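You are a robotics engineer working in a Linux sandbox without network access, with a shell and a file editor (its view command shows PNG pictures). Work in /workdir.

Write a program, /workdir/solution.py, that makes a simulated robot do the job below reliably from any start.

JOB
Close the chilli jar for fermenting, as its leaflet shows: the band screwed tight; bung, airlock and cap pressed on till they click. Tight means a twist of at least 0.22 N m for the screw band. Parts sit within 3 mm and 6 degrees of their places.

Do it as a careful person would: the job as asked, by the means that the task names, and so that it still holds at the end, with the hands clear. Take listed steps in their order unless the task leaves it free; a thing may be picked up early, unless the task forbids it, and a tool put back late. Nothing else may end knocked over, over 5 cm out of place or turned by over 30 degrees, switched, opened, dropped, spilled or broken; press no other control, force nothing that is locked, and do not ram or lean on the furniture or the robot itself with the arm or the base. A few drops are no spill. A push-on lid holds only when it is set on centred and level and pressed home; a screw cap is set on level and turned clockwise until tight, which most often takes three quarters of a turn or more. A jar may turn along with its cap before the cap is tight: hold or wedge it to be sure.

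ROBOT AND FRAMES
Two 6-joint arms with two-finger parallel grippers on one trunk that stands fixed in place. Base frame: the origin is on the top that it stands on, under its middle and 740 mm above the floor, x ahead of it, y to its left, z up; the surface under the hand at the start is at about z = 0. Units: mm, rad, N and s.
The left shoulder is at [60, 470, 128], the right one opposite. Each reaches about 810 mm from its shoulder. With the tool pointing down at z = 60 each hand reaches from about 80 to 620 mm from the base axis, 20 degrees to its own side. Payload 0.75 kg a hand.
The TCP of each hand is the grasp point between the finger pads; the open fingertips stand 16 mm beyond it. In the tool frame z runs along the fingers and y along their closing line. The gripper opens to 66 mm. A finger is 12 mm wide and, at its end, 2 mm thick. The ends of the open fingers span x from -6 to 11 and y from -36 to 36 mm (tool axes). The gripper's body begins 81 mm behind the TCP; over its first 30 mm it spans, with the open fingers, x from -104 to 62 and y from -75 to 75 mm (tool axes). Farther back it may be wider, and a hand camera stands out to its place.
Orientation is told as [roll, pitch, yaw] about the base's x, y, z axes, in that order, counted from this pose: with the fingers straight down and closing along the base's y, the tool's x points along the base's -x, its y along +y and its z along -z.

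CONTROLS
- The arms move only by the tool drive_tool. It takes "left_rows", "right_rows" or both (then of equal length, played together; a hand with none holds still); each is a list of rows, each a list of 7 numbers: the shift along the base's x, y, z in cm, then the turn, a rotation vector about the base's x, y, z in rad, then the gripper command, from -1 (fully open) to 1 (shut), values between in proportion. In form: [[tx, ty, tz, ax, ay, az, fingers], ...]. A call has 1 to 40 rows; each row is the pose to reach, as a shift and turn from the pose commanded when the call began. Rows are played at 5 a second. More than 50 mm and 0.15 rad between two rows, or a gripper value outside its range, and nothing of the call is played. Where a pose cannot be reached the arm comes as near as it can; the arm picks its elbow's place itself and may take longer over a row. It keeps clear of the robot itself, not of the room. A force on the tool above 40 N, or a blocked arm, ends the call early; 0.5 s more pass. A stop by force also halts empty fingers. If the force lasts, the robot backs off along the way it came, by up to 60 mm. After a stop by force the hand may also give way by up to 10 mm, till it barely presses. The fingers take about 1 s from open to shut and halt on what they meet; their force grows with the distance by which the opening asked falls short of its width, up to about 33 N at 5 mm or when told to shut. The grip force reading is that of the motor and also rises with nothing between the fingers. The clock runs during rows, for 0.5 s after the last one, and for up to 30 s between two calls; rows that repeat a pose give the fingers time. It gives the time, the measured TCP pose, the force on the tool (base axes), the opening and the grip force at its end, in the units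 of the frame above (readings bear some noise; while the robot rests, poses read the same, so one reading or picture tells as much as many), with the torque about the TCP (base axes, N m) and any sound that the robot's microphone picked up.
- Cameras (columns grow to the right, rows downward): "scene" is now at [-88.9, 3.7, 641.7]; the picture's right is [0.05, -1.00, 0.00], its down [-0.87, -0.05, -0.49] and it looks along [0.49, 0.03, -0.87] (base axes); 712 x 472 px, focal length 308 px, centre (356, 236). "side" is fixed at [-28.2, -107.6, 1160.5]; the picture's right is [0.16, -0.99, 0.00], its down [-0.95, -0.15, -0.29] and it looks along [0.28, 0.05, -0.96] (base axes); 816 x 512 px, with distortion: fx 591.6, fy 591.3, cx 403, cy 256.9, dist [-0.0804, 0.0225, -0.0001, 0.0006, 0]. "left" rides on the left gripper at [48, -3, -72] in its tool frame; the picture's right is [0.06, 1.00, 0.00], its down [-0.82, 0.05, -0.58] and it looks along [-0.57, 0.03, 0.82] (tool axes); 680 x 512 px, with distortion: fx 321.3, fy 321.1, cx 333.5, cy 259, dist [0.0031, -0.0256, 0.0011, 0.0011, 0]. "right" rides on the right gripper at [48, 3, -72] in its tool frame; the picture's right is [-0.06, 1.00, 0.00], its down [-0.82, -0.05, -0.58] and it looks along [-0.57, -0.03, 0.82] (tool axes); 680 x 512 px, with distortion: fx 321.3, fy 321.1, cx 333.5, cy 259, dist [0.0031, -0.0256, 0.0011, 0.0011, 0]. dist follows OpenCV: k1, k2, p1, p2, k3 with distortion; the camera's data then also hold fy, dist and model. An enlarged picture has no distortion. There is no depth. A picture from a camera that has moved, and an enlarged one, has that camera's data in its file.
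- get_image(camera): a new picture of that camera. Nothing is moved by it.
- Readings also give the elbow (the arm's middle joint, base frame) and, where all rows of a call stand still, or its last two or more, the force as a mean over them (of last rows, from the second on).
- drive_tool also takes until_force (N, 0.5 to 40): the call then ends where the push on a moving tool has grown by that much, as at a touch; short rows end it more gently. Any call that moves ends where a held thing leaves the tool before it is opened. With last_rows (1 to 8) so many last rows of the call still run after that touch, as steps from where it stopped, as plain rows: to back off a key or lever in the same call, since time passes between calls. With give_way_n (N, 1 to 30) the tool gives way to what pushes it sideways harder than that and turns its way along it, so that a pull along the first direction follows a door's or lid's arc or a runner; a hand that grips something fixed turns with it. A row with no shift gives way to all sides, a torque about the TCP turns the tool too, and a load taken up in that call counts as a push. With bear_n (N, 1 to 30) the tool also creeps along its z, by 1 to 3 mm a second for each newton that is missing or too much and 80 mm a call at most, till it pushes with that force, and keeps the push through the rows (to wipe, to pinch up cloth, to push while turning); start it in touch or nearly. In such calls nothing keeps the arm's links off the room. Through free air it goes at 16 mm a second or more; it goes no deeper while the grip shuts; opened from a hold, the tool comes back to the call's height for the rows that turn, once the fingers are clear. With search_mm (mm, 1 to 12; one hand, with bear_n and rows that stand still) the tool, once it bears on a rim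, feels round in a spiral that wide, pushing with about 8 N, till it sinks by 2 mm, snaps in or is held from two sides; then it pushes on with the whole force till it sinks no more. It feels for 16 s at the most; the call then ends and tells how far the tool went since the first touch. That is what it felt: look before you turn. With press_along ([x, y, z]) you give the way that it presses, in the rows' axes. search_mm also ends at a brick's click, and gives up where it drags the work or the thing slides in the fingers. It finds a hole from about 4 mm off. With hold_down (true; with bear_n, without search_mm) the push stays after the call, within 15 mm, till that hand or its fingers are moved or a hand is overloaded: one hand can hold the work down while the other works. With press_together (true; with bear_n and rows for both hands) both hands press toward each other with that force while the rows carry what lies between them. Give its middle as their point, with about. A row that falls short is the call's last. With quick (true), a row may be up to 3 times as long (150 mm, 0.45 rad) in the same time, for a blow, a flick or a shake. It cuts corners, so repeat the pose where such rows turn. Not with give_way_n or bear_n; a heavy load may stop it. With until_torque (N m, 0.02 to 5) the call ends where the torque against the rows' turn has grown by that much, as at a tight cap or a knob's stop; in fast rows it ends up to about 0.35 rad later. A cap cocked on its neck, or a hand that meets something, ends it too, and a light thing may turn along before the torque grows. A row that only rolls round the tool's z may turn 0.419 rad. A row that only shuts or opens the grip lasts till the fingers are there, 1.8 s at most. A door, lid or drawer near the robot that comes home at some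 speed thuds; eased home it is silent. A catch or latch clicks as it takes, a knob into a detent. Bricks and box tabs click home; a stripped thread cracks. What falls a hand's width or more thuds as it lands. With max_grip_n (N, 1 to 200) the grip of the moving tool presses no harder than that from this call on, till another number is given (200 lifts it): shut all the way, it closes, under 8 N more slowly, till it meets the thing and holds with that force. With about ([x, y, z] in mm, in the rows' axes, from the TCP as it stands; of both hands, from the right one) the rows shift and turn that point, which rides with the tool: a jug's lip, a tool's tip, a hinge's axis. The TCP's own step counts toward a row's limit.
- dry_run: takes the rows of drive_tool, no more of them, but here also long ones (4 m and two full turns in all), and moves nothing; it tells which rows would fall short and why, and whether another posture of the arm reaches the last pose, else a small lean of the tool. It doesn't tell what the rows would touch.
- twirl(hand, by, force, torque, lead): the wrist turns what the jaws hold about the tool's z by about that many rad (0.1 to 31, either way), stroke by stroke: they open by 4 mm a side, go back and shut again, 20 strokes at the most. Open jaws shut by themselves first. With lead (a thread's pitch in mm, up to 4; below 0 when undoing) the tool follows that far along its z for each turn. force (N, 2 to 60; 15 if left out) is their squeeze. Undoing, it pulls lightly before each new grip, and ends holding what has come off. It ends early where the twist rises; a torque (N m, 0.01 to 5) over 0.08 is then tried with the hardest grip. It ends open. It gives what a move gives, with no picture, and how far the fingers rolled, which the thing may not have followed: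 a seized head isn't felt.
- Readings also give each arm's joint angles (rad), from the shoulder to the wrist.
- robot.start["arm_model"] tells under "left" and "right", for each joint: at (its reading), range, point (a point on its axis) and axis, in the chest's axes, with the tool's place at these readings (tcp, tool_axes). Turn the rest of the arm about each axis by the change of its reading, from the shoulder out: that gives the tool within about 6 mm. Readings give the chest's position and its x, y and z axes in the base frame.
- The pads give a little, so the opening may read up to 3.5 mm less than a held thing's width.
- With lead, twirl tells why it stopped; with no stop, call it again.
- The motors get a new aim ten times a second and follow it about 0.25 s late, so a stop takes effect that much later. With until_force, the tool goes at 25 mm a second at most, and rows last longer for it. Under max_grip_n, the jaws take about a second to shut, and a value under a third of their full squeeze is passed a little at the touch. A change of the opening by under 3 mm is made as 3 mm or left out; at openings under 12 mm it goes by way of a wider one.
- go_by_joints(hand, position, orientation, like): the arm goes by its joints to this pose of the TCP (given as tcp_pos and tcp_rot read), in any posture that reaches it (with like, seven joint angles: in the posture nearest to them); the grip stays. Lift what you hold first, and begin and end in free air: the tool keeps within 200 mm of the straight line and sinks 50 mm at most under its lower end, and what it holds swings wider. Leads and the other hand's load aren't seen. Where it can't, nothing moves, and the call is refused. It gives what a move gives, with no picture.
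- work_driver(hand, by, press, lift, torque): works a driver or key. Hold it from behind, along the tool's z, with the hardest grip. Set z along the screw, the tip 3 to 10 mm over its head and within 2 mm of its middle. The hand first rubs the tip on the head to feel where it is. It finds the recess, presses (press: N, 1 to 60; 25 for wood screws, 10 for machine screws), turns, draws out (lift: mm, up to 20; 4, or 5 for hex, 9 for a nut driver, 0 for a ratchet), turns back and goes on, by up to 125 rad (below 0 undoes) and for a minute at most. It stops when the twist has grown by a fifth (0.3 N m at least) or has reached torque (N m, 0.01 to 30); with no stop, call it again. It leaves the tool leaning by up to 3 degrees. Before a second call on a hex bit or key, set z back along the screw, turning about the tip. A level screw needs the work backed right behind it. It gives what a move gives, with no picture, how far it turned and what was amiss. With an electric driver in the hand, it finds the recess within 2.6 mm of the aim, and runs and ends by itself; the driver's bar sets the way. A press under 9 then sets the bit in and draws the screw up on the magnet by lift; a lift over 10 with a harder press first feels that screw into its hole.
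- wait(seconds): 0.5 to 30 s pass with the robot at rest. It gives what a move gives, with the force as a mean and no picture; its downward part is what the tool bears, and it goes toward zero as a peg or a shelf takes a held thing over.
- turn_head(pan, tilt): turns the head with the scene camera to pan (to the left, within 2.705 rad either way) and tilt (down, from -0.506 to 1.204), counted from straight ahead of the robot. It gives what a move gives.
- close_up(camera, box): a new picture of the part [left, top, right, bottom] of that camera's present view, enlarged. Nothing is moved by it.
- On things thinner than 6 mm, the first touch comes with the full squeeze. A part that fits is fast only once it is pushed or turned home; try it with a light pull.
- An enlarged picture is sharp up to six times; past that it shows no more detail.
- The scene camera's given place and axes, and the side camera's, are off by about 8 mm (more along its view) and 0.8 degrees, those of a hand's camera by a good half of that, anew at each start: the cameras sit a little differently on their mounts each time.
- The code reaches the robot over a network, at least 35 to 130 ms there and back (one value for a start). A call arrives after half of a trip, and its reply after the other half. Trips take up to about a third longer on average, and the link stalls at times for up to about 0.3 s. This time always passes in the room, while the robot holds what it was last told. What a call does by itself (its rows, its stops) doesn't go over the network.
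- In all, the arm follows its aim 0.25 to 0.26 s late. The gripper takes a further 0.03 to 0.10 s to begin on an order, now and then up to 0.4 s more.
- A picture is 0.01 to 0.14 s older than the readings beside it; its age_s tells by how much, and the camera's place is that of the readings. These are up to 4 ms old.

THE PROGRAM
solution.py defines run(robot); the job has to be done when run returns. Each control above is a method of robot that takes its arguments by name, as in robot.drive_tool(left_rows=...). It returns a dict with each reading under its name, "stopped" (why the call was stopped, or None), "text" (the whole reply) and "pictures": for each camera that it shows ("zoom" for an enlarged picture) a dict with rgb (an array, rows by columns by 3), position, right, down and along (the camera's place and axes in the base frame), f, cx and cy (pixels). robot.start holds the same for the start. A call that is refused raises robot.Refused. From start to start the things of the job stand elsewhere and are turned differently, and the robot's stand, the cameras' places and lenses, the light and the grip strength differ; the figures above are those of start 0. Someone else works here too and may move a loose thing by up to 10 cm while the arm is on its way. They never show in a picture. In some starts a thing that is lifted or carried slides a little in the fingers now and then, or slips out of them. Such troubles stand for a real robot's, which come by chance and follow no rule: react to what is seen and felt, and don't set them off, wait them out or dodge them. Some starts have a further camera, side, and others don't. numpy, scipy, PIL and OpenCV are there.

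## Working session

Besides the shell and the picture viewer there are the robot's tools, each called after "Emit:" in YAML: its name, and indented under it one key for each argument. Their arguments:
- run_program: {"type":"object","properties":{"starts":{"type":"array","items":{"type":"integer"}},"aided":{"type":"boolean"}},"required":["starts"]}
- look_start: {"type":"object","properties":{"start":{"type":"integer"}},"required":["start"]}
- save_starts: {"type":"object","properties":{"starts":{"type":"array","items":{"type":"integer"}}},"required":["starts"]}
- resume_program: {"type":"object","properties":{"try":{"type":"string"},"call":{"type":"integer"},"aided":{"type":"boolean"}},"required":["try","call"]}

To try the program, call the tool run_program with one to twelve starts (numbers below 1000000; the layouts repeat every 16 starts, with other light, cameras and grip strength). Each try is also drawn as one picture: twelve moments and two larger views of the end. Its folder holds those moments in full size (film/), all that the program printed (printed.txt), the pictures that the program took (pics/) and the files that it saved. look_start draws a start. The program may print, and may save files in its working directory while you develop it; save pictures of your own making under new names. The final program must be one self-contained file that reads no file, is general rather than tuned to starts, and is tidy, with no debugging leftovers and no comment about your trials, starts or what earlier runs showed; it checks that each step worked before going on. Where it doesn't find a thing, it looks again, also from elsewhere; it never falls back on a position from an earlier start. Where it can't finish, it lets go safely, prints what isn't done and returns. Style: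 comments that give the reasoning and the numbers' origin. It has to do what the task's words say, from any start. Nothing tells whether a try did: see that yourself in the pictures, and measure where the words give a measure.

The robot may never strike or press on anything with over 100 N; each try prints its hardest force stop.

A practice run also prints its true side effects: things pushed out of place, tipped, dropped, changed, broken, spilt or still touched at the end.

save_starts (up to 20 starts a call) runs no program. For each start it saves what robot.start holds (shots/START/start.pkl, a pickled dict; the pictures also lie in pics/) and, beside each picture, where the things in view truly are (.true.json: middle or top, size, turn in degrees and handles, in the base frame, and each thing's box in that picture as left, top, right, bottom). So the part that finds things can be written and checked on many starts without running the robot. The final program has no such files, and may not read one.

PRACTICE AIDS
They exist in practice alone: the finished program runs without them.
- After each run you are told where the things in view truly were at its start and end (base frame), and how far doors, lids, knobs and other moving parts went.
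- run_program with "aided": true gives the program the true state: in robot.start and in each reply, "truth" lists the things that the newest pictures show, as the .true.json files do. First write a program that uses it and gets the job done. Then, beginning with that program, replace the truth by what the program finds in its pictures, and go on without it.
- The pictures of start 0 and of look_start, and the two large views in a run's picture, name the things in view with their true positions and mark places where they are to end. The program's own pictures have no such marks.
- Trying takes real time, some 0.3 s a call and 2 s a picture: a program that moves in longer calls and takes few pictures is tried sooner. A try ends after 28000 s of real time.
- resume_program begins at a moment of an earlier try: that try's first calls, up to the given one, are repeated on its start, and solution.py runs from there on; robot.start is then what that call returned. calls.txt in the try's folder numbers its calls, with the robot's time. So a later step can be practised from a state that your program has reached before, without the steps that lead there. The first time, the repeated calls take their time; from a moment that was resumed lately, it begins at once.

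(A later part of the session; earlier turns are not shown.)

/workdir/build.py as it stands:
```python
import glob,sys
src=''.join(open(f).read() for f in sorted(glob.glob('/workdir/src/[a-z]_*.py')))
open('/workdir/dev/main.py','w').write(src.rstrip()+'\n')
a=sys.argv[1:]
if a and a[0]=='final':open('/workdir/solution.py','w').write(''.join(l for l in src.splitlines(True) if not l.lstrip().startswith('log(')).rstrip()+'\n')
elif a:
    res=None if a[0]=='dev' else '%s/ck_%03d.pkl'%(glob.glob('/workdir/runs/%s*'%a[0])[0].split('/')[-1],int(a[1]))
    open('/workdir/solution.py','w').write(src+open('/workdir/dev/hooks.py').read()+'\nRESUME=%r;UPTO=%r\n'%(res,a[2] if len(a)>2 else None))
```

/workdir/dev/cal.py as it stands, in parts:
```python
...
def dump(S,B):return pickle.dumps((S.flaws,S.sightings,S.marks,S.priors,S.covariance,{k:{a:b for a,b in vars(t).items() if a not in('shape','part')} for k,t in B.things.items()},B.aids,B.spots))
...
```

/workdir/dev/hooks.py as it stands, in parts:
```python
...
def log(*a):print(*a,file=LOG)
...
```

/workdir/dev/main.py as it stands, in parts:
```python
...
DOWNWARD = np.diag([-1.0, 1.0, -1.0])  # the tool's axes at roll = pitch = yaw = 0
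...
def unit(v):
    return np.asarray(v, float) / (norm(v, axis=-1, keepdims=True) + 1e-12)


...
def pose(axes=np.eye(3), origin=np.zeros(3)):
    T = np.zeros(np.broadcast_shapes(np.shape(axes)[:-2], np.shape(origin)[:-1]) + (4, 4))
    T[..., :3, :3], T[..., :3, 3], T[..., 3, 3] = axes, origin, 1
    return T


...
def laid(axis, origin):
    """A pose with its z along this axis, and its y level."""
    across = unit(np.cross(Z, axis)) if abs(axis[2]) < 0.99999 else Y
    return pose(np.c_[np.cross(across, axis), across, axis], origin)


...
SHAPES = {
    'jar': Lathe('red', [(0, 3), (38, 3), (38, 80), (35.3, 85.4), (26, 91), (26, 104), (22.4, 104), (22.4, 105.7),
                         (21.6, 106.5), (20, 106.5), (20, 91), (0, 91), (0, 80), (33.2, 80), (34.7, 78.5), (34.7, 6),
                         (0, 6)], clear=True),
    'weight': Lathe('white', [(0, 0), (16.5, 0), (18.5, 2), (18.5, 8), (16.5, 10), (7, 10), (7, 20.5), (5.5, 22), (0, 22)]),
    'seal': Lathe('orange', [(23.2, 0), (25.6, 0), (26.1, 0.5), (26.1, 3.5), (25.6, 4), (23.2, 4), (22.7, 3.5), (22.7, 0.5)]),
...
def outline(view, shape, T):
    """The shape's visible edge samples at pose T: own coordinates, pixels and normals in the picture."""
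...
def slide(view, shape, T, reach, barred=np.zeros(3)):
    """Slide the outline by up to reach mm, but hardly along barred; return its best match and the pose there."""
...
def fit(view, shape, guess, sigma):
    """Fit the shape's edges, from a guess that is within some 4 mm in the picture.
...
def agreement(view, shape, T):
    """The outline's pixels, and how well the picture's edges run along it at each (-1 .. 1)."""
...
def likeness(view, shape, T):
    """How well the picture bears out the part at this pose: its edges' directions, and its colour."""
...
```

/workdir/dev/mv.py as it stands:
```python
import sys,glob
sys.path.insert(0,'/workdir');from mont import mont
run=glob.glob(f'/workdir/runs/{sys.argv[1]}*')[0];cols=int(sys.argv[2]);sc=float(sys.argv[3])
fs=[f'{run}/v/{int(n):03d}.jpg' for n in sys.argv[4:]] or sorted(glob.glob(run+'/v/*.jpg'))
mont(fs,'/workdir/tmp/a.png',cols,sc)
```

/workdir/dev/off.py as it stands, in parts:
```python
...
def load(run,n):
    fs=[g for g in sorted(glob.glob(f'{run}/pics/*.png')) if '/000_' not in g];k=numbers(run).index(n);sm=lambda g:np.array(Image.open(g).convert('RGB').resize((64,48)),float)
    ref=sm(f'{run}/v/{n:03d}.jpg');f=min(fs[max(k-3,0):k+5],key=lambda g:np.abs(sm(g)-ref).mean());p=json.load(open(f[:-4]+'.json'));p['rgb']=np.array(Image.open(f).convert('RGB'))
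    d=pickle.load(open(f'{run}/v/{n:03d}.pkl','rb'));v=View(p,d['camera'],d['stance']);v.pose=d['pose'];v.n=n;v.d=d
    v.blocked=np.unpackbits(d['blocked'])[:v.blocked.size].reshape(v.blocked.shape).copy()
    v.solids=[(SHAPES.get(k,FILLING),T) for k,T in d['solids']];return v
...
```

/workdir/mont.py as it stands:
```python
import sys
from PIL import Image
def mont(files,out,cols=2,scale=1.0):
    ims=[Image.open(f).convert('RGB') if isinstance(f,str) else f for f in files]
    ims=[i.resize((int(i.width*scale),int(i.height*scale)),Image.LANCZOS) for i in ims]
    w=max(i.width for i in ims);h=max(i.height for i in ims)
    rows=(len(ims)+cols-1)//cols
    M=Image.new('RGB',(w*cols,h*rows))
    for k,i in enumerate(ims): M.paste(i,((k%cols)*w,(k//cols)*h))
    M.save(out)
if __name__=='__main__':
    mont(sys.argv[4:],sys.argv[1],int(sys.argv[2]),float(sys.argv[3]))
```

```bash
cd /workdir && sed -n '2204,2300p' runs/056_start159/log.txt | cut -c1-190; ls runs/056_start159/v | tr '\n' ' ' | tail -c 900
```

```text
CHECKPOINT 448 call 448
STEP airlock t 752.5 cpu 89
SETON airlock q [-0.93  0.75  1.35 -1.67  1.43 -1.02]
  #449 t758 r n22 [-144.09   39.39  213.67]  p [317.8, -0.2, 293.2] F [4.9, 4.4, 4.1] T [-0.11, -0.06, 0.04] w 30.6 33.3
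  #450 t763 r n23 [-89.55  75.68  88.19]  p [227.2, 77.9, 381.8] F [2.4, 1.4, 1.2] T [-0.03, -0.16, 0.1] w 30.6 32.8
  #451 t765 r n6 [ 0.84  2.71 13.67]  p [228.3, 80.4, 396.8] F [1.2, 0.0, 2.2] T [-0.04, -0.19, 0.08] w 30.6 33.2
  v452 jar sup 0.61 sh 1.00 at [209.9  87.1   0.7] ax [ 0.  -0.1 57.3] d [-1.1 -0.4  0.5]
  v452 float sup 0.67 sh 1.00 at [136.3 148.1  -0.2] ax [ 0.1  0.1 57.3] d [-0.3  0.1 -0.6]
  v452 jar like 0.74
  #453 t767 r n6 [   5.09    7.81 -103.27]  p [232.3, 87.3, 294.3] F [1.3, 0.2, 3.2] T [-0.16, -0.03, -0.06] w 30.6 33.1
  #454 t769 r n6 [ -2.65  -6.31 -74.44]  p [227.8, 81.1, 220.3] F [0.7, 1.7, 2.5] T [-0.18, -0.02, -0.01] w 30.6 32.9
  v455 airlock sup 0.46 sh 0.90 at [209.6  88.7 176.2] ax [ 0.4 -0.2 57.3] d [-0.9  0.3 -1. ]
  v455 airlock sup 0.26 sh 0.89 at [215.2  84.9 182.6] ax [-1.8 -1.  57.3] d [-0.3  0.  -1.5]
  v455 airlock sup 0.26 sh 0.89 at [214.   85.8 182.4] ax [ 2.3 -0.9 57.2] d [ 0.4 -0.4  0.4]
  v455 airlock sup 0.43 sh 0.90 at [210.6  87.7 176.5] ax [-1.1  1.3 57.3] d [-1.7  2.8 -0.5]
  v455 airlock sup 0.46 sh 0.90 at [209.6  88.7 176.2] ax [ 0.4 -0.2 57.3] d [-1.   0.8 -0.3]
  v455 airlock sup 0.46 sh 0.90 at [209.4  88.8 176.2] ax [ 0.6 -0.3 57.3] d [ 1.1 -0.8  0.8]
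  v455 airlock sup 0.43 sh 0.90 at [208.7  89.4 176.1] ax [ 1.7 -1.2 57.3] d [ 3.2 -2.5  0.7]
  v455 airlock sup 0.25 sh 0.92 at [204.3  93.8 174.9] ax [ 0.4  0.1 57.3] d [ 0.7 -0.7  0.2]
HOLD airlock True d [-1.2 -0.2  0.7] tilt 0.5 w 30.6
  v455 jar sup 0.59 sh 0.90 at [208.5  87.3   0.9] ax [ 0.1 -0.1 57.3] d [-0.1  0.1 -0.8]
  v455 jar like 0.76
AIM [209.8  87.1 131.3] mark [210.3  87.4   0. ]
  #456 t771 r n3 [  0.21  -0.38 -27.4 ]  p [227.1, 80.1, 194.3] F [0.8, 0.9, 1.9] T [-0.13, 0.01, 0.08] w 30.6 33.5
  v457 airlock sup 0.45 sh 0.90 at [209.7  87.6 150. ] ax [ 0.  -0.4 57.3] d [ 0.1 -0.2 -0.1]
  v457 airlock sup 0.21 sh 0.89 at [215.   84.  155.8] ax [-0.7  0.5 57.3] d [ 0.3 -0.3 -1.1]
  v457 airlock sup 0.27 sh 0.89 at [213.6  83.1 151.3] ax [-1.8  0.3 57.3] d [-0.   0.4 -0. ]
  v457 airlock sup 0.44 sh 0.90 at [210.6  86.7 150.2] ax [-1.3  0.8 57.3] d [-1.   1.2 -0.8]
  v457 airlock sup 0.45 sh 0.90 at [209.7  87.6 150. ] ax [ 0.  -0.4 57.3] d [ 0.1 -0.2 -0.1]
  v457 airlock sup 0.43 sh 0.90 at [209.1  88.  149.9] ax [ 1.1 -1.1 57.3] d [ 2.3 -1.8  0.2]
  v457 airlock sup 0.28 sh 0.92 at [206.8  89.8 145.2] ax [-0.2  1.4 57.3] d [ 0.1 -0.3  0.1]
  v457 airlock sup 0.27 sh 0.91 at [204.3  91.2 144. ] ax [ 2.4 -0.2 57.2] d [ 0.3 -0.   0.3]
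HOLD airlock True d [ 0.1 -0.  -0.1] tilt 0.1 w 30.6
  v457 jar sup 0.57 sh 0.88 at [210.2  87.6   0.3] ax [-0.2 -0.1 57.3] d [ 0.6  0.6 -0.2]
  v457 jar like 0.77
AIM [209.8  87.2 131.2] mark [210.3  87.4   0.1]
  #458 t773 r n2 [ -0.14  -0.5  -12.09]  p [226.9, 79.7, 182.4] F [0.7, 0.4, 3.0] T [-0.13, 0.01, -0.02] w 30.6 33.3
  #459 t774 r n2 [-0.7  3.4  5.7]  p [227.5, 81.5, 183.1] F [-4.6, -7.4, 2.7] T [-0.1, 0.02, -0.1] w 30.6 33.3
  #460 t775 r n2 [-0.49 -1.24 -7.88]  p [227.6, 81.0, 179.5] F [2.7, 1.1, 2.8] T [-0.13, 0.01, 0.14] w 30.6 33.6
  #461 t777 r n6 [-0.05  0.72  0.18]  p [227.1, 80.7, 175.1] F [-7.4, -7.6, 2.3] T [-0.07, 0.08, -0.17] w 30.6 32.8
  #462 t779 r n6 [-0.7  -1.   -7.38]  p [226.7, 80.7, 171.3] F [-1.2, -1.9, 1.5] T [-0.1, 0.13, -0.11] w 30.6 33.5
  #463 t781 r n6 [ 0.27 -0.3  -4.6 ]  p [226.4, 80.1, 166.8] F [1.6, 1.7, 2.3] T [-0.16, 0.01, 0.0] w 30.6 33.1
  #464 t782 r n6 [ 0.24 -0.03 -4.47]  p [226.1, 80.4, 160.8] F [0.1, -1.0, 2.8] T [-0.17, -0.04, -0.04] w 30.6 33.4
LOWER [-1.2 -0.7  0.4]
  #465 t784 r n5 [ 0.98 -0.37  4.25]  p [225.9, 80.2, 160.7] F [-0.2, 0.0, 0.2] T [-0.05, -0.11, -0.05] w 30.6 32.7
  #466 t785 r n2 [0. 0. 0.]  p [226.0, 79.9, 159.7] F [1.3, 1.5, -0.4] T [0.11, 0.09, 0.0] w 40.5 0.2
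  #467 t787 r n4 [ 29.33 -31.02   1.73]  p [254.0, 50.9, 155.9] F [7.5, 10.0, -3.3] T [-0.09, 0.09, -0.17] w 40.5 0.1
CHECKPOINT 467 call 467
STEP airlock t 786.8 cpu 91
  #468 t792 r n22 [  95.49 -339.68  146.49]  p [355.7, -286.5, 315.5] F [7.8, 3.8, 4.3] T [0.13, -0.02, -0.1] w 40.5 0.0
  #469 t794 r n6 [ -18.66 -101.41   -6.55]  p [337.1, -388.4, 309.8] F [6.1, 1.9, 4.6] T [0.08, -0.07, -0.11] w 40.5 0.0
  #470 t796 r n6 [-34.25 -78.91   7.19]  p [299.3, -469.5, 317.4] F [5.0, 0.6, 4.2] T [0.08, -0.07, -0.08] w 40.5 0.1
  #471 t799 l n14 [ -33.33 -336.18  -65.79]  p [272.0, 135.4, 249.4] F [-4.9, 7.0, -4.8] T [0.05, 0.02, 0.1] w 66.0 0.0
  #472 t801 l n6 [-59.82 -57.67 -15.88]  p [212.1, 78.4, 234.3] F [-3.1, 8.5, -3.7] T [0.06, 0.11, 0.06] w 66.0 0.0
  #473 t802 l n2 [0. 0. 0.]  p [212.0, 78.2, 234.5] F [-3.0, 7.7, -3.6] T [0.13, -0.02, 0.08] w 66.0 0.0
  v474 jar sup 0.46 sh 0.99 at [209.9  87.    0.2] ax [ 0.1  0.  57.3] d [-0.4  0.3 -0.3]
  v474 jar like 0.61
  v474 airlock sup 0.26 sh 1.00 at [209.2  92.6 112.6] ax [ 0.7 -1.7 57.3] d [-0.7  1.1 -0. ]
  v474 airlock like 0.47
  v474 airlock like 0.47
CHECK airlock [-0.45  4.53 -2.6 ] 1.8199083704770083 0.4266112633891339 0.46790721872739793
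TROUBLE the airlock is not in its seat
  #475 t804 l n4 [-0.13  0.46 39.68]  p [211.7, 78.0, 274.8] F [-4.0, 9.8, -6.7] T [-0.06, -0.13, 0.08] w 66.0 0.1
CHECKPOINT 475 call 475
STEP airlock t 804.3 cpu 92
PICK airlock left cost 1.0 lean 0 at [209.  93. 113.] [ 0.01 -0.03  1.  ] q [1.19 0.2  1.5  0.   1.43 0.38]
  #476 t806 l n2 [0. 0. 0.]  p [211.7, 77.8, 274.9] F [-3.6, 8.8, -6.9] T [-0.07, -0.1, 0.06] w 66.0 0.0
  #477 t808 l n6 [  3.54   2.21 -23.96]  p [214.8, 77.2, 253.4] F [2.3, -4.5, 3.8] T [0.1, 0.12, -0.05] w 66.0 0.0
  #478 t809 l n5 [ -0.35   3.   -10.87]  p [215.1, 78.8, 239.6] F [2.1, -6.0, 4.1] T [0.07, -0.01, -0.07] w 66.0 0.1
  v479 jar sup 0.51 sh 0.40 at [209.3  87.4  -0.3] ax [ 0.1 -0.1 57.3] d [0.7 0.1 0.5]
  v479 cap sup 0.69 sh 1.00 at [ 334.8 -163.9   -0.1] ax [ 0.2  0.5 57.3] d [-0.2 -1.7  0.6]
  v479 airlock sup 0.39 sh 0.94 at [207.3  92.1 110. ] ax [ 0.7 -2.9 57.2] d [ 1.   0.6 -1.5]
  v479 airlock like 0.58
  #480 t811 l n4 [ -5.45  -3.17 -48.16]  p [210.5, 78.6, 196.2] F [0.2, -0.1, 2.0] T [0.0, 0.08, -0.09] w 66.0 0.1
  #481 t812 l n2 [ 4.42  0.67 12.64]  p [212.8, 79.0, 200.5] F [-1.5, 3.1, -3.4] T [-0.05, -0.06, 0.05] w 66.0 0.0
  #482 t813 l n2 [-4.44  0.7  -6.71]  p [212.1, 77.9, 195.8] F [3.7, -8.0, 2.5] T [0.07, 0.09, -0.1] w 66.0 0.1
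  #483 t814 l n2 [ 0.42 -0.71  7.03]  p [211.5, 79.3, 196.0] F [1.4, 0.3, -4.3] T [-0.11, -0.02, 0.07] w 66.0 0.1
  #484 t815 l n2 [ 0.5  -0.78  2.37]  p [212.8, 78.8, 198.1] F [2.2, -3.8, -2.0] T [0.07, 0.1, 0.09] w 66.0 0.0
  v485 airlock sup 0.21 sh 0.95 at [207.   91.5 110.2] ax [ 0.8 -1.5 57.3] d [ 0.  -0.4 -1.5]
  v485 airlock like 0.35
  v485 airlock like 0.35
  #486 t817 l n2 [0. 0. 0.]  p [212.8, 78.6, 198.5] F [1.9, -4.1, -2.0] T [0.15, -0.02, 0.09] w 49.9 0.1
  #487 t818 l n2 [  0.54   5.02 -16.47]  p [210.5, 82.3, 186.6] F [3.3, -9.5, 2.2] T [0.08, 0.0, -0.03] w 49.9 0.0
  #488 t819 l n2 [ 2.74 -5.44 -3.31]  p [210.9, 81.4, 186.7] F [-3.2, 7.0, -2.4] T [0.12, -0.03, -0.14] w 49.9 0.1
  #489 t820 l n2 [ -3.05   1.92 -16.5 ]  p [212.6, 80.6, 176.2] F [0.8, -0.8, 3.4] T [0.07, 0.1, 0.09] w 49.9 0.0
  #490 t821 l n2 [-2.27  1.3   1.2 ]  p [211.0, 81.1, 167.4] F [4.4, -9.9, 1.8] T [0.12, -0.05, 0.07] w 49.9 0.1
  #491 t822 l n2 [ 1.94 -1.58  7.46]  p [210.9, 81.5, 171.1] F [0.1, 0.9, -4.0] T [-0.12, -0.02, 0.08] w 49.9 0.1
  #492 t824 l n6 [-0.31  2.21 -6.83]  p [211.3, 80.9, 170.5] F [2.7, -7.8, 3.3] T [0.09, 0.1, 0.1] w 49.9 0.1
  #493 t826 l n6 [ 3.44  0.85 -3.92]  p [212.8, 82.0, 169.0] F [-0.3, -0.2, 0.0] T [-0.09, -0.11, 0.0] w 49.9 0.1
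LOWER [1.4 0.5 0.2]
  #494 t828 l n4 [0. 0. 0.] {'max_grip_n': 33} p [212.1, 81.4, 168.6] F [2.1, -7.3, 3.9] T [0.16, 0.04, -0.01] w 30.6 33.2
  #495 t830 l n6 [ 1.06 -0.53 43.25]  p [213.0, 81.7, 202.4] F [-1.0, -1.4, -4.7] T [-0.08, -0.05, 0.1] w 30.6 33.5
CHECKPOINT 495 call 495
STEP airlock t 829.5 cpu 93
SETON airlock q [1.2  0.19 1.51 0.   1.41 0.38]
  #496 t831 l n5 [ 14.42 -16.17  25.47]  p [227.8, 66.2, 236.9] F [-4.2, 9.9, -4.6] T [-0.06, -0.06, 0.1] w 30.6 32.7
  v497 airlock sup 0.21 sh 0.72 at [224.9  74.8 176.3] ax [-0.8  2.2 57.2] d [ 0.4 -0.4 -1.1]
pkl 474.jpg 474.pkl 479.jpg 479.pkl 485.jpg 485.pkl 497.jpg 497.pkl 499.jpg 499.pkl 518.jpg 518.pkl 523.jpg 523.pkl 525.jpg 525.pkl 536.jpg 536.pkl 539.jpg 539.pkl 558.jpg 558.pkl 563.jpg 563.pkl 565.jpg 565.pkl 576.jpg 576.pkl 578.jpg 578.pkl 598.jpg 598.pkl 603.jpg 603.pkl 606.jpg 606.pkl 618.jpg 618.pkl 621.jpg 621.pkl 623.jpg 623.pkl 643.jpg 643.pkl 648.jpg 648.pkl 650.jpg 650.pkl 665.jpg 665.pkl 668.jpg 668.pkl 682.jpg 682.pkl 687.jpg 687.pkl 690.jpg 690.pkl 704.jpg 704.pkl 706.jpg 706.pkl 725.jpg 725.pkl 753.jpg 753.pkl 759.jpg 759.pkl 761.jpg 761.pkl 765.jpg 765.pkl 766.jpg 766.pkl 767.jpg 767.pkl 768.jpg 768.pkl 769.jpg 769.pkl 770.jpg 770.pkl 771.jpg 771.pkl 775.jpg 775.pkl 779.jpg 779.pkl 782.jpg 782.pkl 793.jpg 793.pkl 796.jpg 796.pkl 797.jpg 797.pkl 798.jpg 798.pkl 799.jpg 799.pkl 800.jpg 800.pkl 801.jpg 801.pkl 802.jpg 802.pkl 805.jpg 805.pkl 807.jpg 807.pkl 830.jpg 830.pkl 
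```

```bash
cd /workdir && python3 dev/mv.py 056_start159 3 0.62 474 479 485 518 558 598 643 682 725
```

```text
(no output)
```

View /workdir/tmp/a.png

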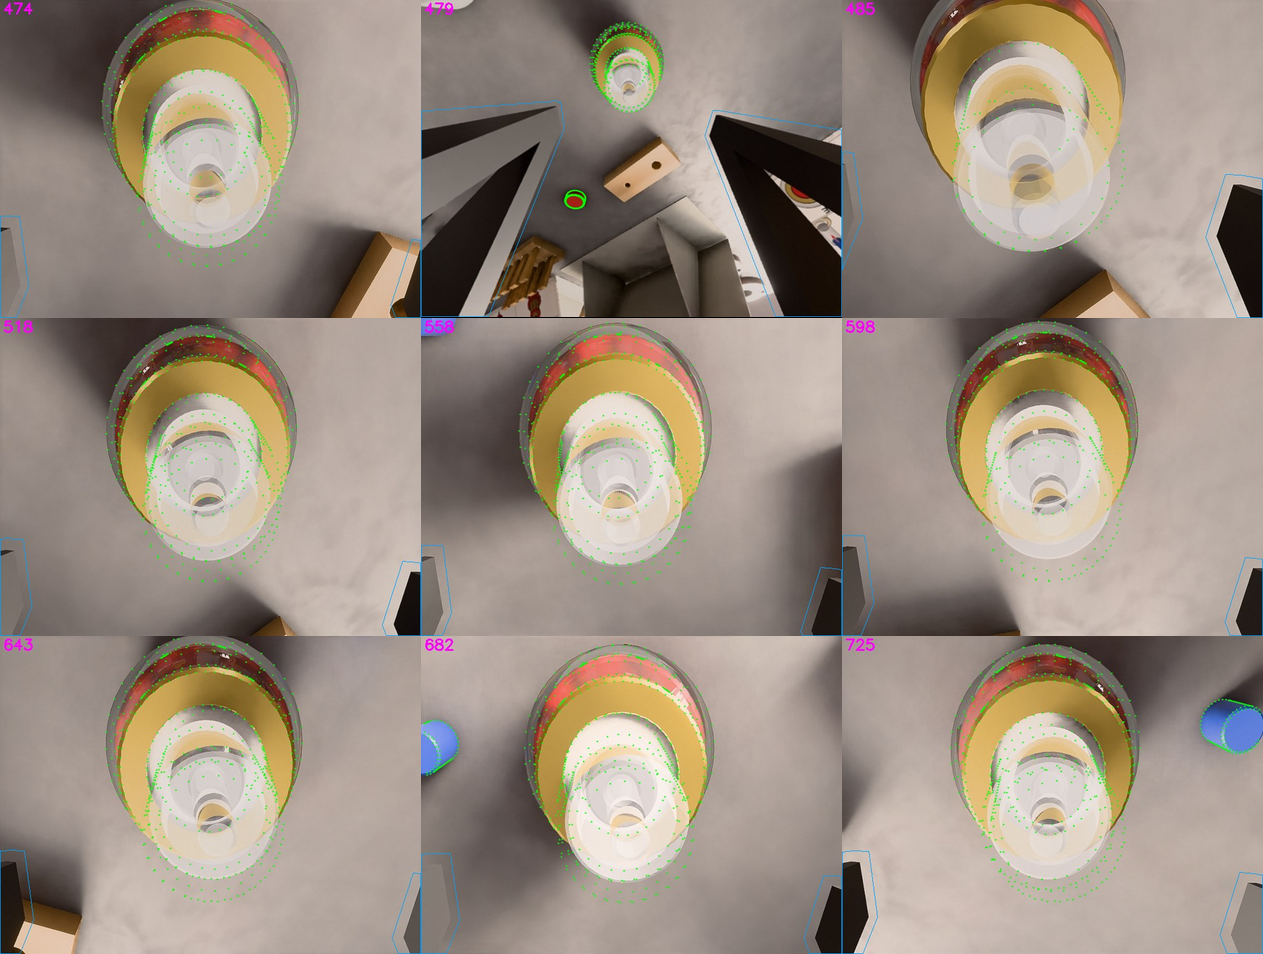

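```bash
cd /workdir && grep -a -n "airlock" runs/056_start159/log.txt | awk -F: '$1<2206' | grep -a -v "sup 0.[012]" | cut -c1-150 | tail -42; ls runs/056_start159/v | grep jpg | awk -F. '$1>415 && $1<460' | tr '\n' ' '
```

```text
1217:  v11 airlock sup 0.30 sh 1.00 at [ 492.2 -410.9   17.5] ax [-0.9 57.3 -0.3] d [-1.4 -0.1  1.5]
1218:  v11 airlock like 0.20
1453:  v73 airlock like 0.07
1455:  v73 airlock like 0.02
1457:  v73 airlock like 0.03
1459:  v73 airlock like 0.01
1460:  v73 airlock sup 0.72 sh 1.00 at [466.4 -79.2  16.3] ax [-24.5  51.8   0.2] d [ 0.1  0.9 -6. ]
1461:  v73 airlock like 0.68
1462:  v73 airlock sup 0.59 sh 1.00 at [430.3  -5.6  17.8] ax [ 24.8 -51.7  -0.4] d [ 6.   2.1 -3.6]
1463:  v73 airlock like 0.70
1464:  v73 airlock sup 0.72 sh 1.00 at [466.4 -79.2  16.2] ax [-24.6  51.8   0.2] d [-2.3 -2.7  1.3]
1465:  v73 airlock like 0.69
1466:  v73 airlock sup 0.59 sh 1.00 at [430.3  -5.6  17.8] ax [ 24.8 -51.7  -0.4] d [ 3.6  1.5 -0.3]
1467:  v73 airlock like 0.69
1468:  v73 airlock sup 0.72 sh 1.00 at [466.4 -79.2  16.2] ax [-24.5  51.8   0.2] d [-2.1 -0.6 -2.8]
1469:  v73 airlock like 0.68
1471:  v73 airlock like 0.06
1473:  v73 airlock like 0.04
1475:  v73 airlock like 0.02
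1477:  v73 airlock like 0.02
1478:  v73 airlock sup 0.72 sh 1.00 at [466.4 -79.2  16.2] ax [-24.6  51.8   0.2] d [-5.3 -3.4  3.5]
1479:  v73 airlock like 0.69
1480:  v73 airlock sup 0.59 sh 1.00 at [430.4  -5.6  17.7] ax [ 24.8 -51.7  -0.4] d [-0.7 -2.   5.2]
1481:  v73 airlock like 0.68
1482:  v73 airlock sup 0.72 sh 1.00 at [466.3 -79.3  16.3] ax [-24.5  51.8   0.1] d [ 4.4  1.9 -7.9]
1483:  v73 airlock like 0.68
1484:  v73 airlock sup 0.72 sh 1.00 at [466.3 -79.3  16.4] ax [-24.5  51.8   0.1] d [ 9.5  5.7 -9.5]
1485:  v73 airlock like 0.69
1487:  v73 airlock like 0.10
1489:  v73 airlock like 0.03
1491:  v73 airlock like 0.01
1493:  v73 airlock like 0.02
1495:  v73 airlock like 0.04
1515:    airlock (array([431.3,  -4.9,  16. ]), array([ 0.43, -0.9 ,  0.  ])) 0.0 True None False
2175:STEP airlock t 720.0 cpu 88
2176:PICK airlock right cost 10.8 lean 90 at [431.  -5.  16.] [ 0.43 -0.9   0.  ] q [-0.86  0.73  1.15  0.1   1.01  1.11]
2186:  v435 airlock sup 0.55 sh 1.00 at [431.5  -6.6  16.6] ax [ 24.3 -51.9  -0.1] d [ 0.2 -0.9  1.3]
2187:  v435 airlock like 0.60
2190:  v438 airlock sup 0.50 sh 1.00 at [431.3  -6.3  15.3] ax [ 24.2 -51.9   0.7] d [ 0.2 -0.   0.4]
2191:  v438 airlock like 0.58
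2192:  v438 airlock sup 0.30 sh 0.97 at [466.4 -73.6   9.1] ax [-23.2  52.3  -2.8] d [ 1.9 -1.1 -1.8]
2205:STEP airlock t 752.5 cpu 89
427.jpg 433.jpg 435.jpg 438.jpg 452.jpg 455.jpg 457.jpg 
```

```bash
cd /workdir && python3 dev/mv.py 056_start159 2 0.9 73 435 438 455; cat dev/off.py; cat dev/ck.py
```

```text
import sys;sys.path.insert(0,'/workdir/dev');sys.path.insert(0,'/workdir')
from main import *
import main,glob,json,pickle,re,time,os
from PIL import Image
from mont import mont
np.set_printoptions(precision=2,suppress=True,linewidth=220)
LONG={'jar':'chilli jar','weight':'stoneware weight','seal':'rubber seal','insert':'lid insert','band':'screw band','bung':'rubber bung','airlock':'airlock','float':'airlock float','cap':'airlock cap'}
def truth(s):return {x['name']:x for x in json.load(open(f'/workdir/shots/{s%16}/pics/000_scene.true.json'))['things']}
def load(run,n):
    fs=[g for g in sorted(glob.glob(f'{run}/pics/*.png')) if '/000_' not in g];k=numbers(run).index(n);sm=lambda g:np.array(Image.open(g).convert('RGB').resize((64,48)),float)
    ref=sm(f'{run}/v/{n:03d}.jpg');f=min(fs[max(k-3,0):k+5],key=lambda g:np.abs(sm(g)-ref).mean());p=json.load(open(f[:-4]+'.json'));p['rgb']=np.array(Image.open(f).convert('RGB'))
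    d=pickle.load(open(f'{run}/v/{n:03d}.pkl','rb'));v=View(p,d['camera'],d['stance']);v.pose=d['pose'];v.n=n;v.d=d
    v.blocked=np.unpackbits(d['blocked'])[:v.blocked.size].reshape(v.blocked.shape).copy()
    v.solids=[(SHAPES.get(k,FILLING),T) for k,T in d['solids']];return v
def numbers(run):return [int(os.path.basename(f)[:3]) for f in sorted(glob.glob(run+'/v/*.pkl')) if '/000.' not in f]
def draw(v,items,crop=None):
    im=v.rgb.copy()
    for sh,T in items:
        for p in outline(v,sh,T)[1][::2]:cv2.circle(im,tuple(np.round(p*8).astype(int)),5,(0,255,0),-1,cv2.LINE_AA,3)
    return Image.fromarray(im)
# offline access to checkpoints
import sys,os;sys.path.insert(0,'/workdir/dev');sys.path.insert(0,'/workdir')
os.makedirs('/workdir/tmp/w_start0',exist_ok=True);os.chdir('/workdir/tmp/w_start0')
exec(open('/workdir/dev/main.py').read()+open('/workdir/dev/hooks.py').read())
class Dummy:
    start={'time':0};Refused=Exception
def ck(path):return restore(Dummy(),path)[0]
```

View /workdir/tmp/a.png

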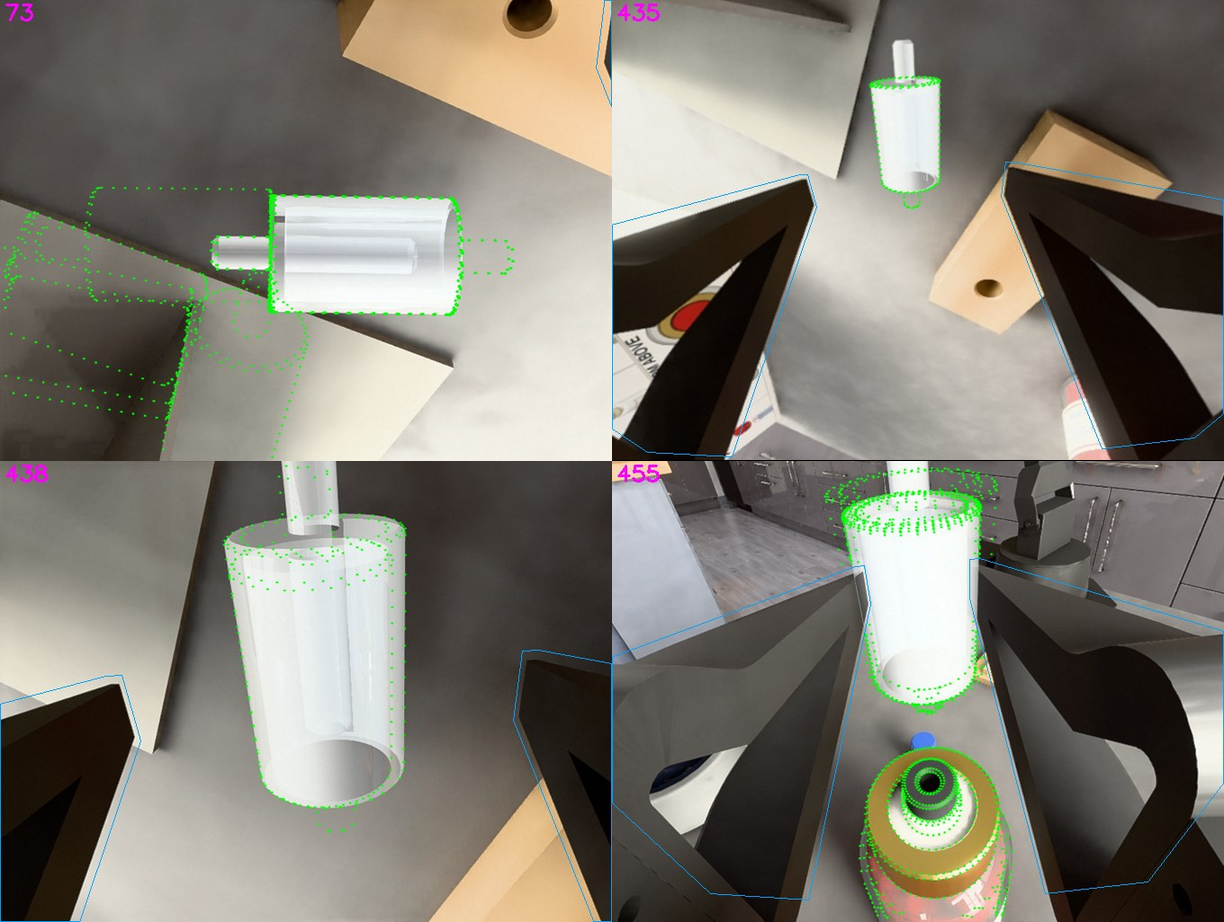

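```bash
cd /workdir && python3 build.py && cat > dev/e4e.py <<'EOF'
from off import *
from multiprocessing import Pool
sh=SHAPES['airlock']
def cases():
    for run in sorted(glob.glob('/workdir/runs/0[45]*')):
        if not os.path.exists(run+'/log.txt') or not glob.glob(run+'/v/*.pkl'):continue
        L=open(run+'/log.txt',errors='replace').read().split('\n');got=None
        for l in L:
            if l.startswith('PICK airlock'):got={}
            elif l.startswith(('STEP','TROUBLE','LOWER')):
                if got and l.startswith('LOWER'):
                    for k,(n,T) in enumerate(got.items()):yield run,n,T,k
                got=None
            elif got is not None:
                m=re.match(r'\s+v(\d+) airlock sup .* at \[(.*?)\] ax \[(.*?)\]',l)
                if m and int(m[1]) not in got:
                    ax=unit(np.array(m[3].split(),float))
                    if abs(ax[2])<0.2:got[int(m[1])]=laid(ax,np.array(m[2].split(),float))
def one(c):
    run,n,T,k=c
    try:v=load(run,n)
    except Exception as e:return None
    v.solids=[s for s in v.solids if s[0] is not sh]
    a=fit(v,sh,T,[3]*3+[0.05]*2)
    o=a.pose@pose(DOWNWARD,Z*82)
    b=fit(v,sh,slide(v,sh,o,8)[1],[3]*3+[0.05]*2)
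    if not b.share:return None
    ag=lambda P:(agreement(v,sh,P)[1]-0.25).sum()
    def stem(P):
        pts=outline(v,sh,P)[0];e=agreement(v,sh,P)[1];m=pts[:,2]<15
        return (e[m]-0.25).sum(),m.sum()
    return os.path.basename(run),n,k,a.support-b.support,ag(a.pose)-ag(b.pose),likeness(v,sh,a.pose)-likeness(v,sh,b.pose),*stem(a.pose),*stem(b.pose)
if __name__=='__main__':
    C=list(cases());print(len(C))
    with Pool(2) as p:R=[r for r in p.map(one,C) if r]
    pickle.dump(R,open('/workdir/tmp/e4e.pkl','wb'))
    for k in (0,1):
        A=np.array([r[3:] for r in R if r[2]==k and '159' not in r[0]])
        print(k,len(A));print(np.percentile(A,[0,2,5,25,50,100],axis=0))
    for r in R:
        if '159' in r[0] or r[3]<0.02 or r[4]<5 or r[6]-r[8]<3:print(r[:3],np.array(r[3:]))
EOF
cd dev && time OMP_NUM_THREADS=1 timeout 500 python3 e4e.py
```

```text
152
0 75
[[  0.03   3.3    0.03  -7.24   0.   -14.48  22.  ]
 [  0.05  10.79   0.06  -6.77   0.   -12.68  25.36]
 [  0.06  20.6    0.08  -5.89   0.   -12.02  29.  ]
 [  0.07  29.67   0.1    0.     0.   -11.14  30.5 ]
 [  0.09  33.2    0.12   5.27  10.    -9.97  36.  ]
 [  0.16  51.36   0.2   17.31  35.    -5.4   42.  ]]
1 75
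[[ -0.02   8.85   0.    -7.15   0.   -14.42   3.  ]
 [  0.01  18.85   0.02  -6.89   0.   -12.92   6.  ]
 [  0.02  20.36   0.04  -6.47   0.   -11.68   8.  ]
 [  0.05  26.56   0.07   0.     0.   -10.22  10.  ]
 [  0.07  32.72   0.09   0.     0.    -7.2   35.  ]
 [  0.2   66.98   0.18  17.37  30.    -1.04  42.  ]]
('047_start94', 390, 1) [  0.02   8.85   0.     0.     0.   -13.76  42.  ]
('050_start106', 333, 1) [ 0.01 66.98  0.14 15.4  22.   -2.12 10.  ]
('053_start117', 552, 1) [ 0.02 39.31  0.05 12.24 17.   -2.09  8.  ]
('053_start117', 710, 0) [ 0.11 22.9   0.13 -6.34 24.   -8.4  29.  ]
('053_start117', 714, 1) [ 0.07 44.77  0.14 -7.15 21.   -2.79 10.  ]
('053_start117', 734, 0) [ 0.09 21.59  0.1  -5.7  24.   -8.3  29.  ]
('053_start117', 739, 1) [ 0.06 46.63  0.18 -6.87 21.   -2.88 10.  ]
('053_start117', 767, 0) [ 0.1  23.8   0.08 -6.92 23.   -8.91 29.  ]
('053_start117', 770, 1) [ 0.07 44.94  0.12 -6.43 21.   -2.55 10.  ]
('053_start117', 787, 0) [ 0.12 26.76  0.12 -7.24 24.   -9.02 30.  ]
('053_start117', 793, 1) [ 0.08 48.82  0.16 -6.57 21.   -2.74 10.  ]
('053_start117', 815, 0) [ 0.13 30.9   0.14 -6.61 24.   -8.84 29.  ]
('053_start117', 817, 1) [ 0.09 50.05  0.14 -6.91 22.   -2.85 10.  ]
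('054_start129', 432, 1) [-0.02 19.8   0.03  4.29  8.   -1.04  3.  ]
('056_start154', 364, 0) [ 0.07  3.3   0.05 10.46 35.   -6.82 22.  ]
('056_start159', 435, 0) [ -0.14 -17.51  -0.12  -7.91  22.    13.87  35.  ]
('056_start159', 438, 1) [ -0.23 -23.32  -0.19  -4.23  16.     6.67   9.  ]
real	0m25.054s
user	0m45.560s
sys	0m2.405s
```

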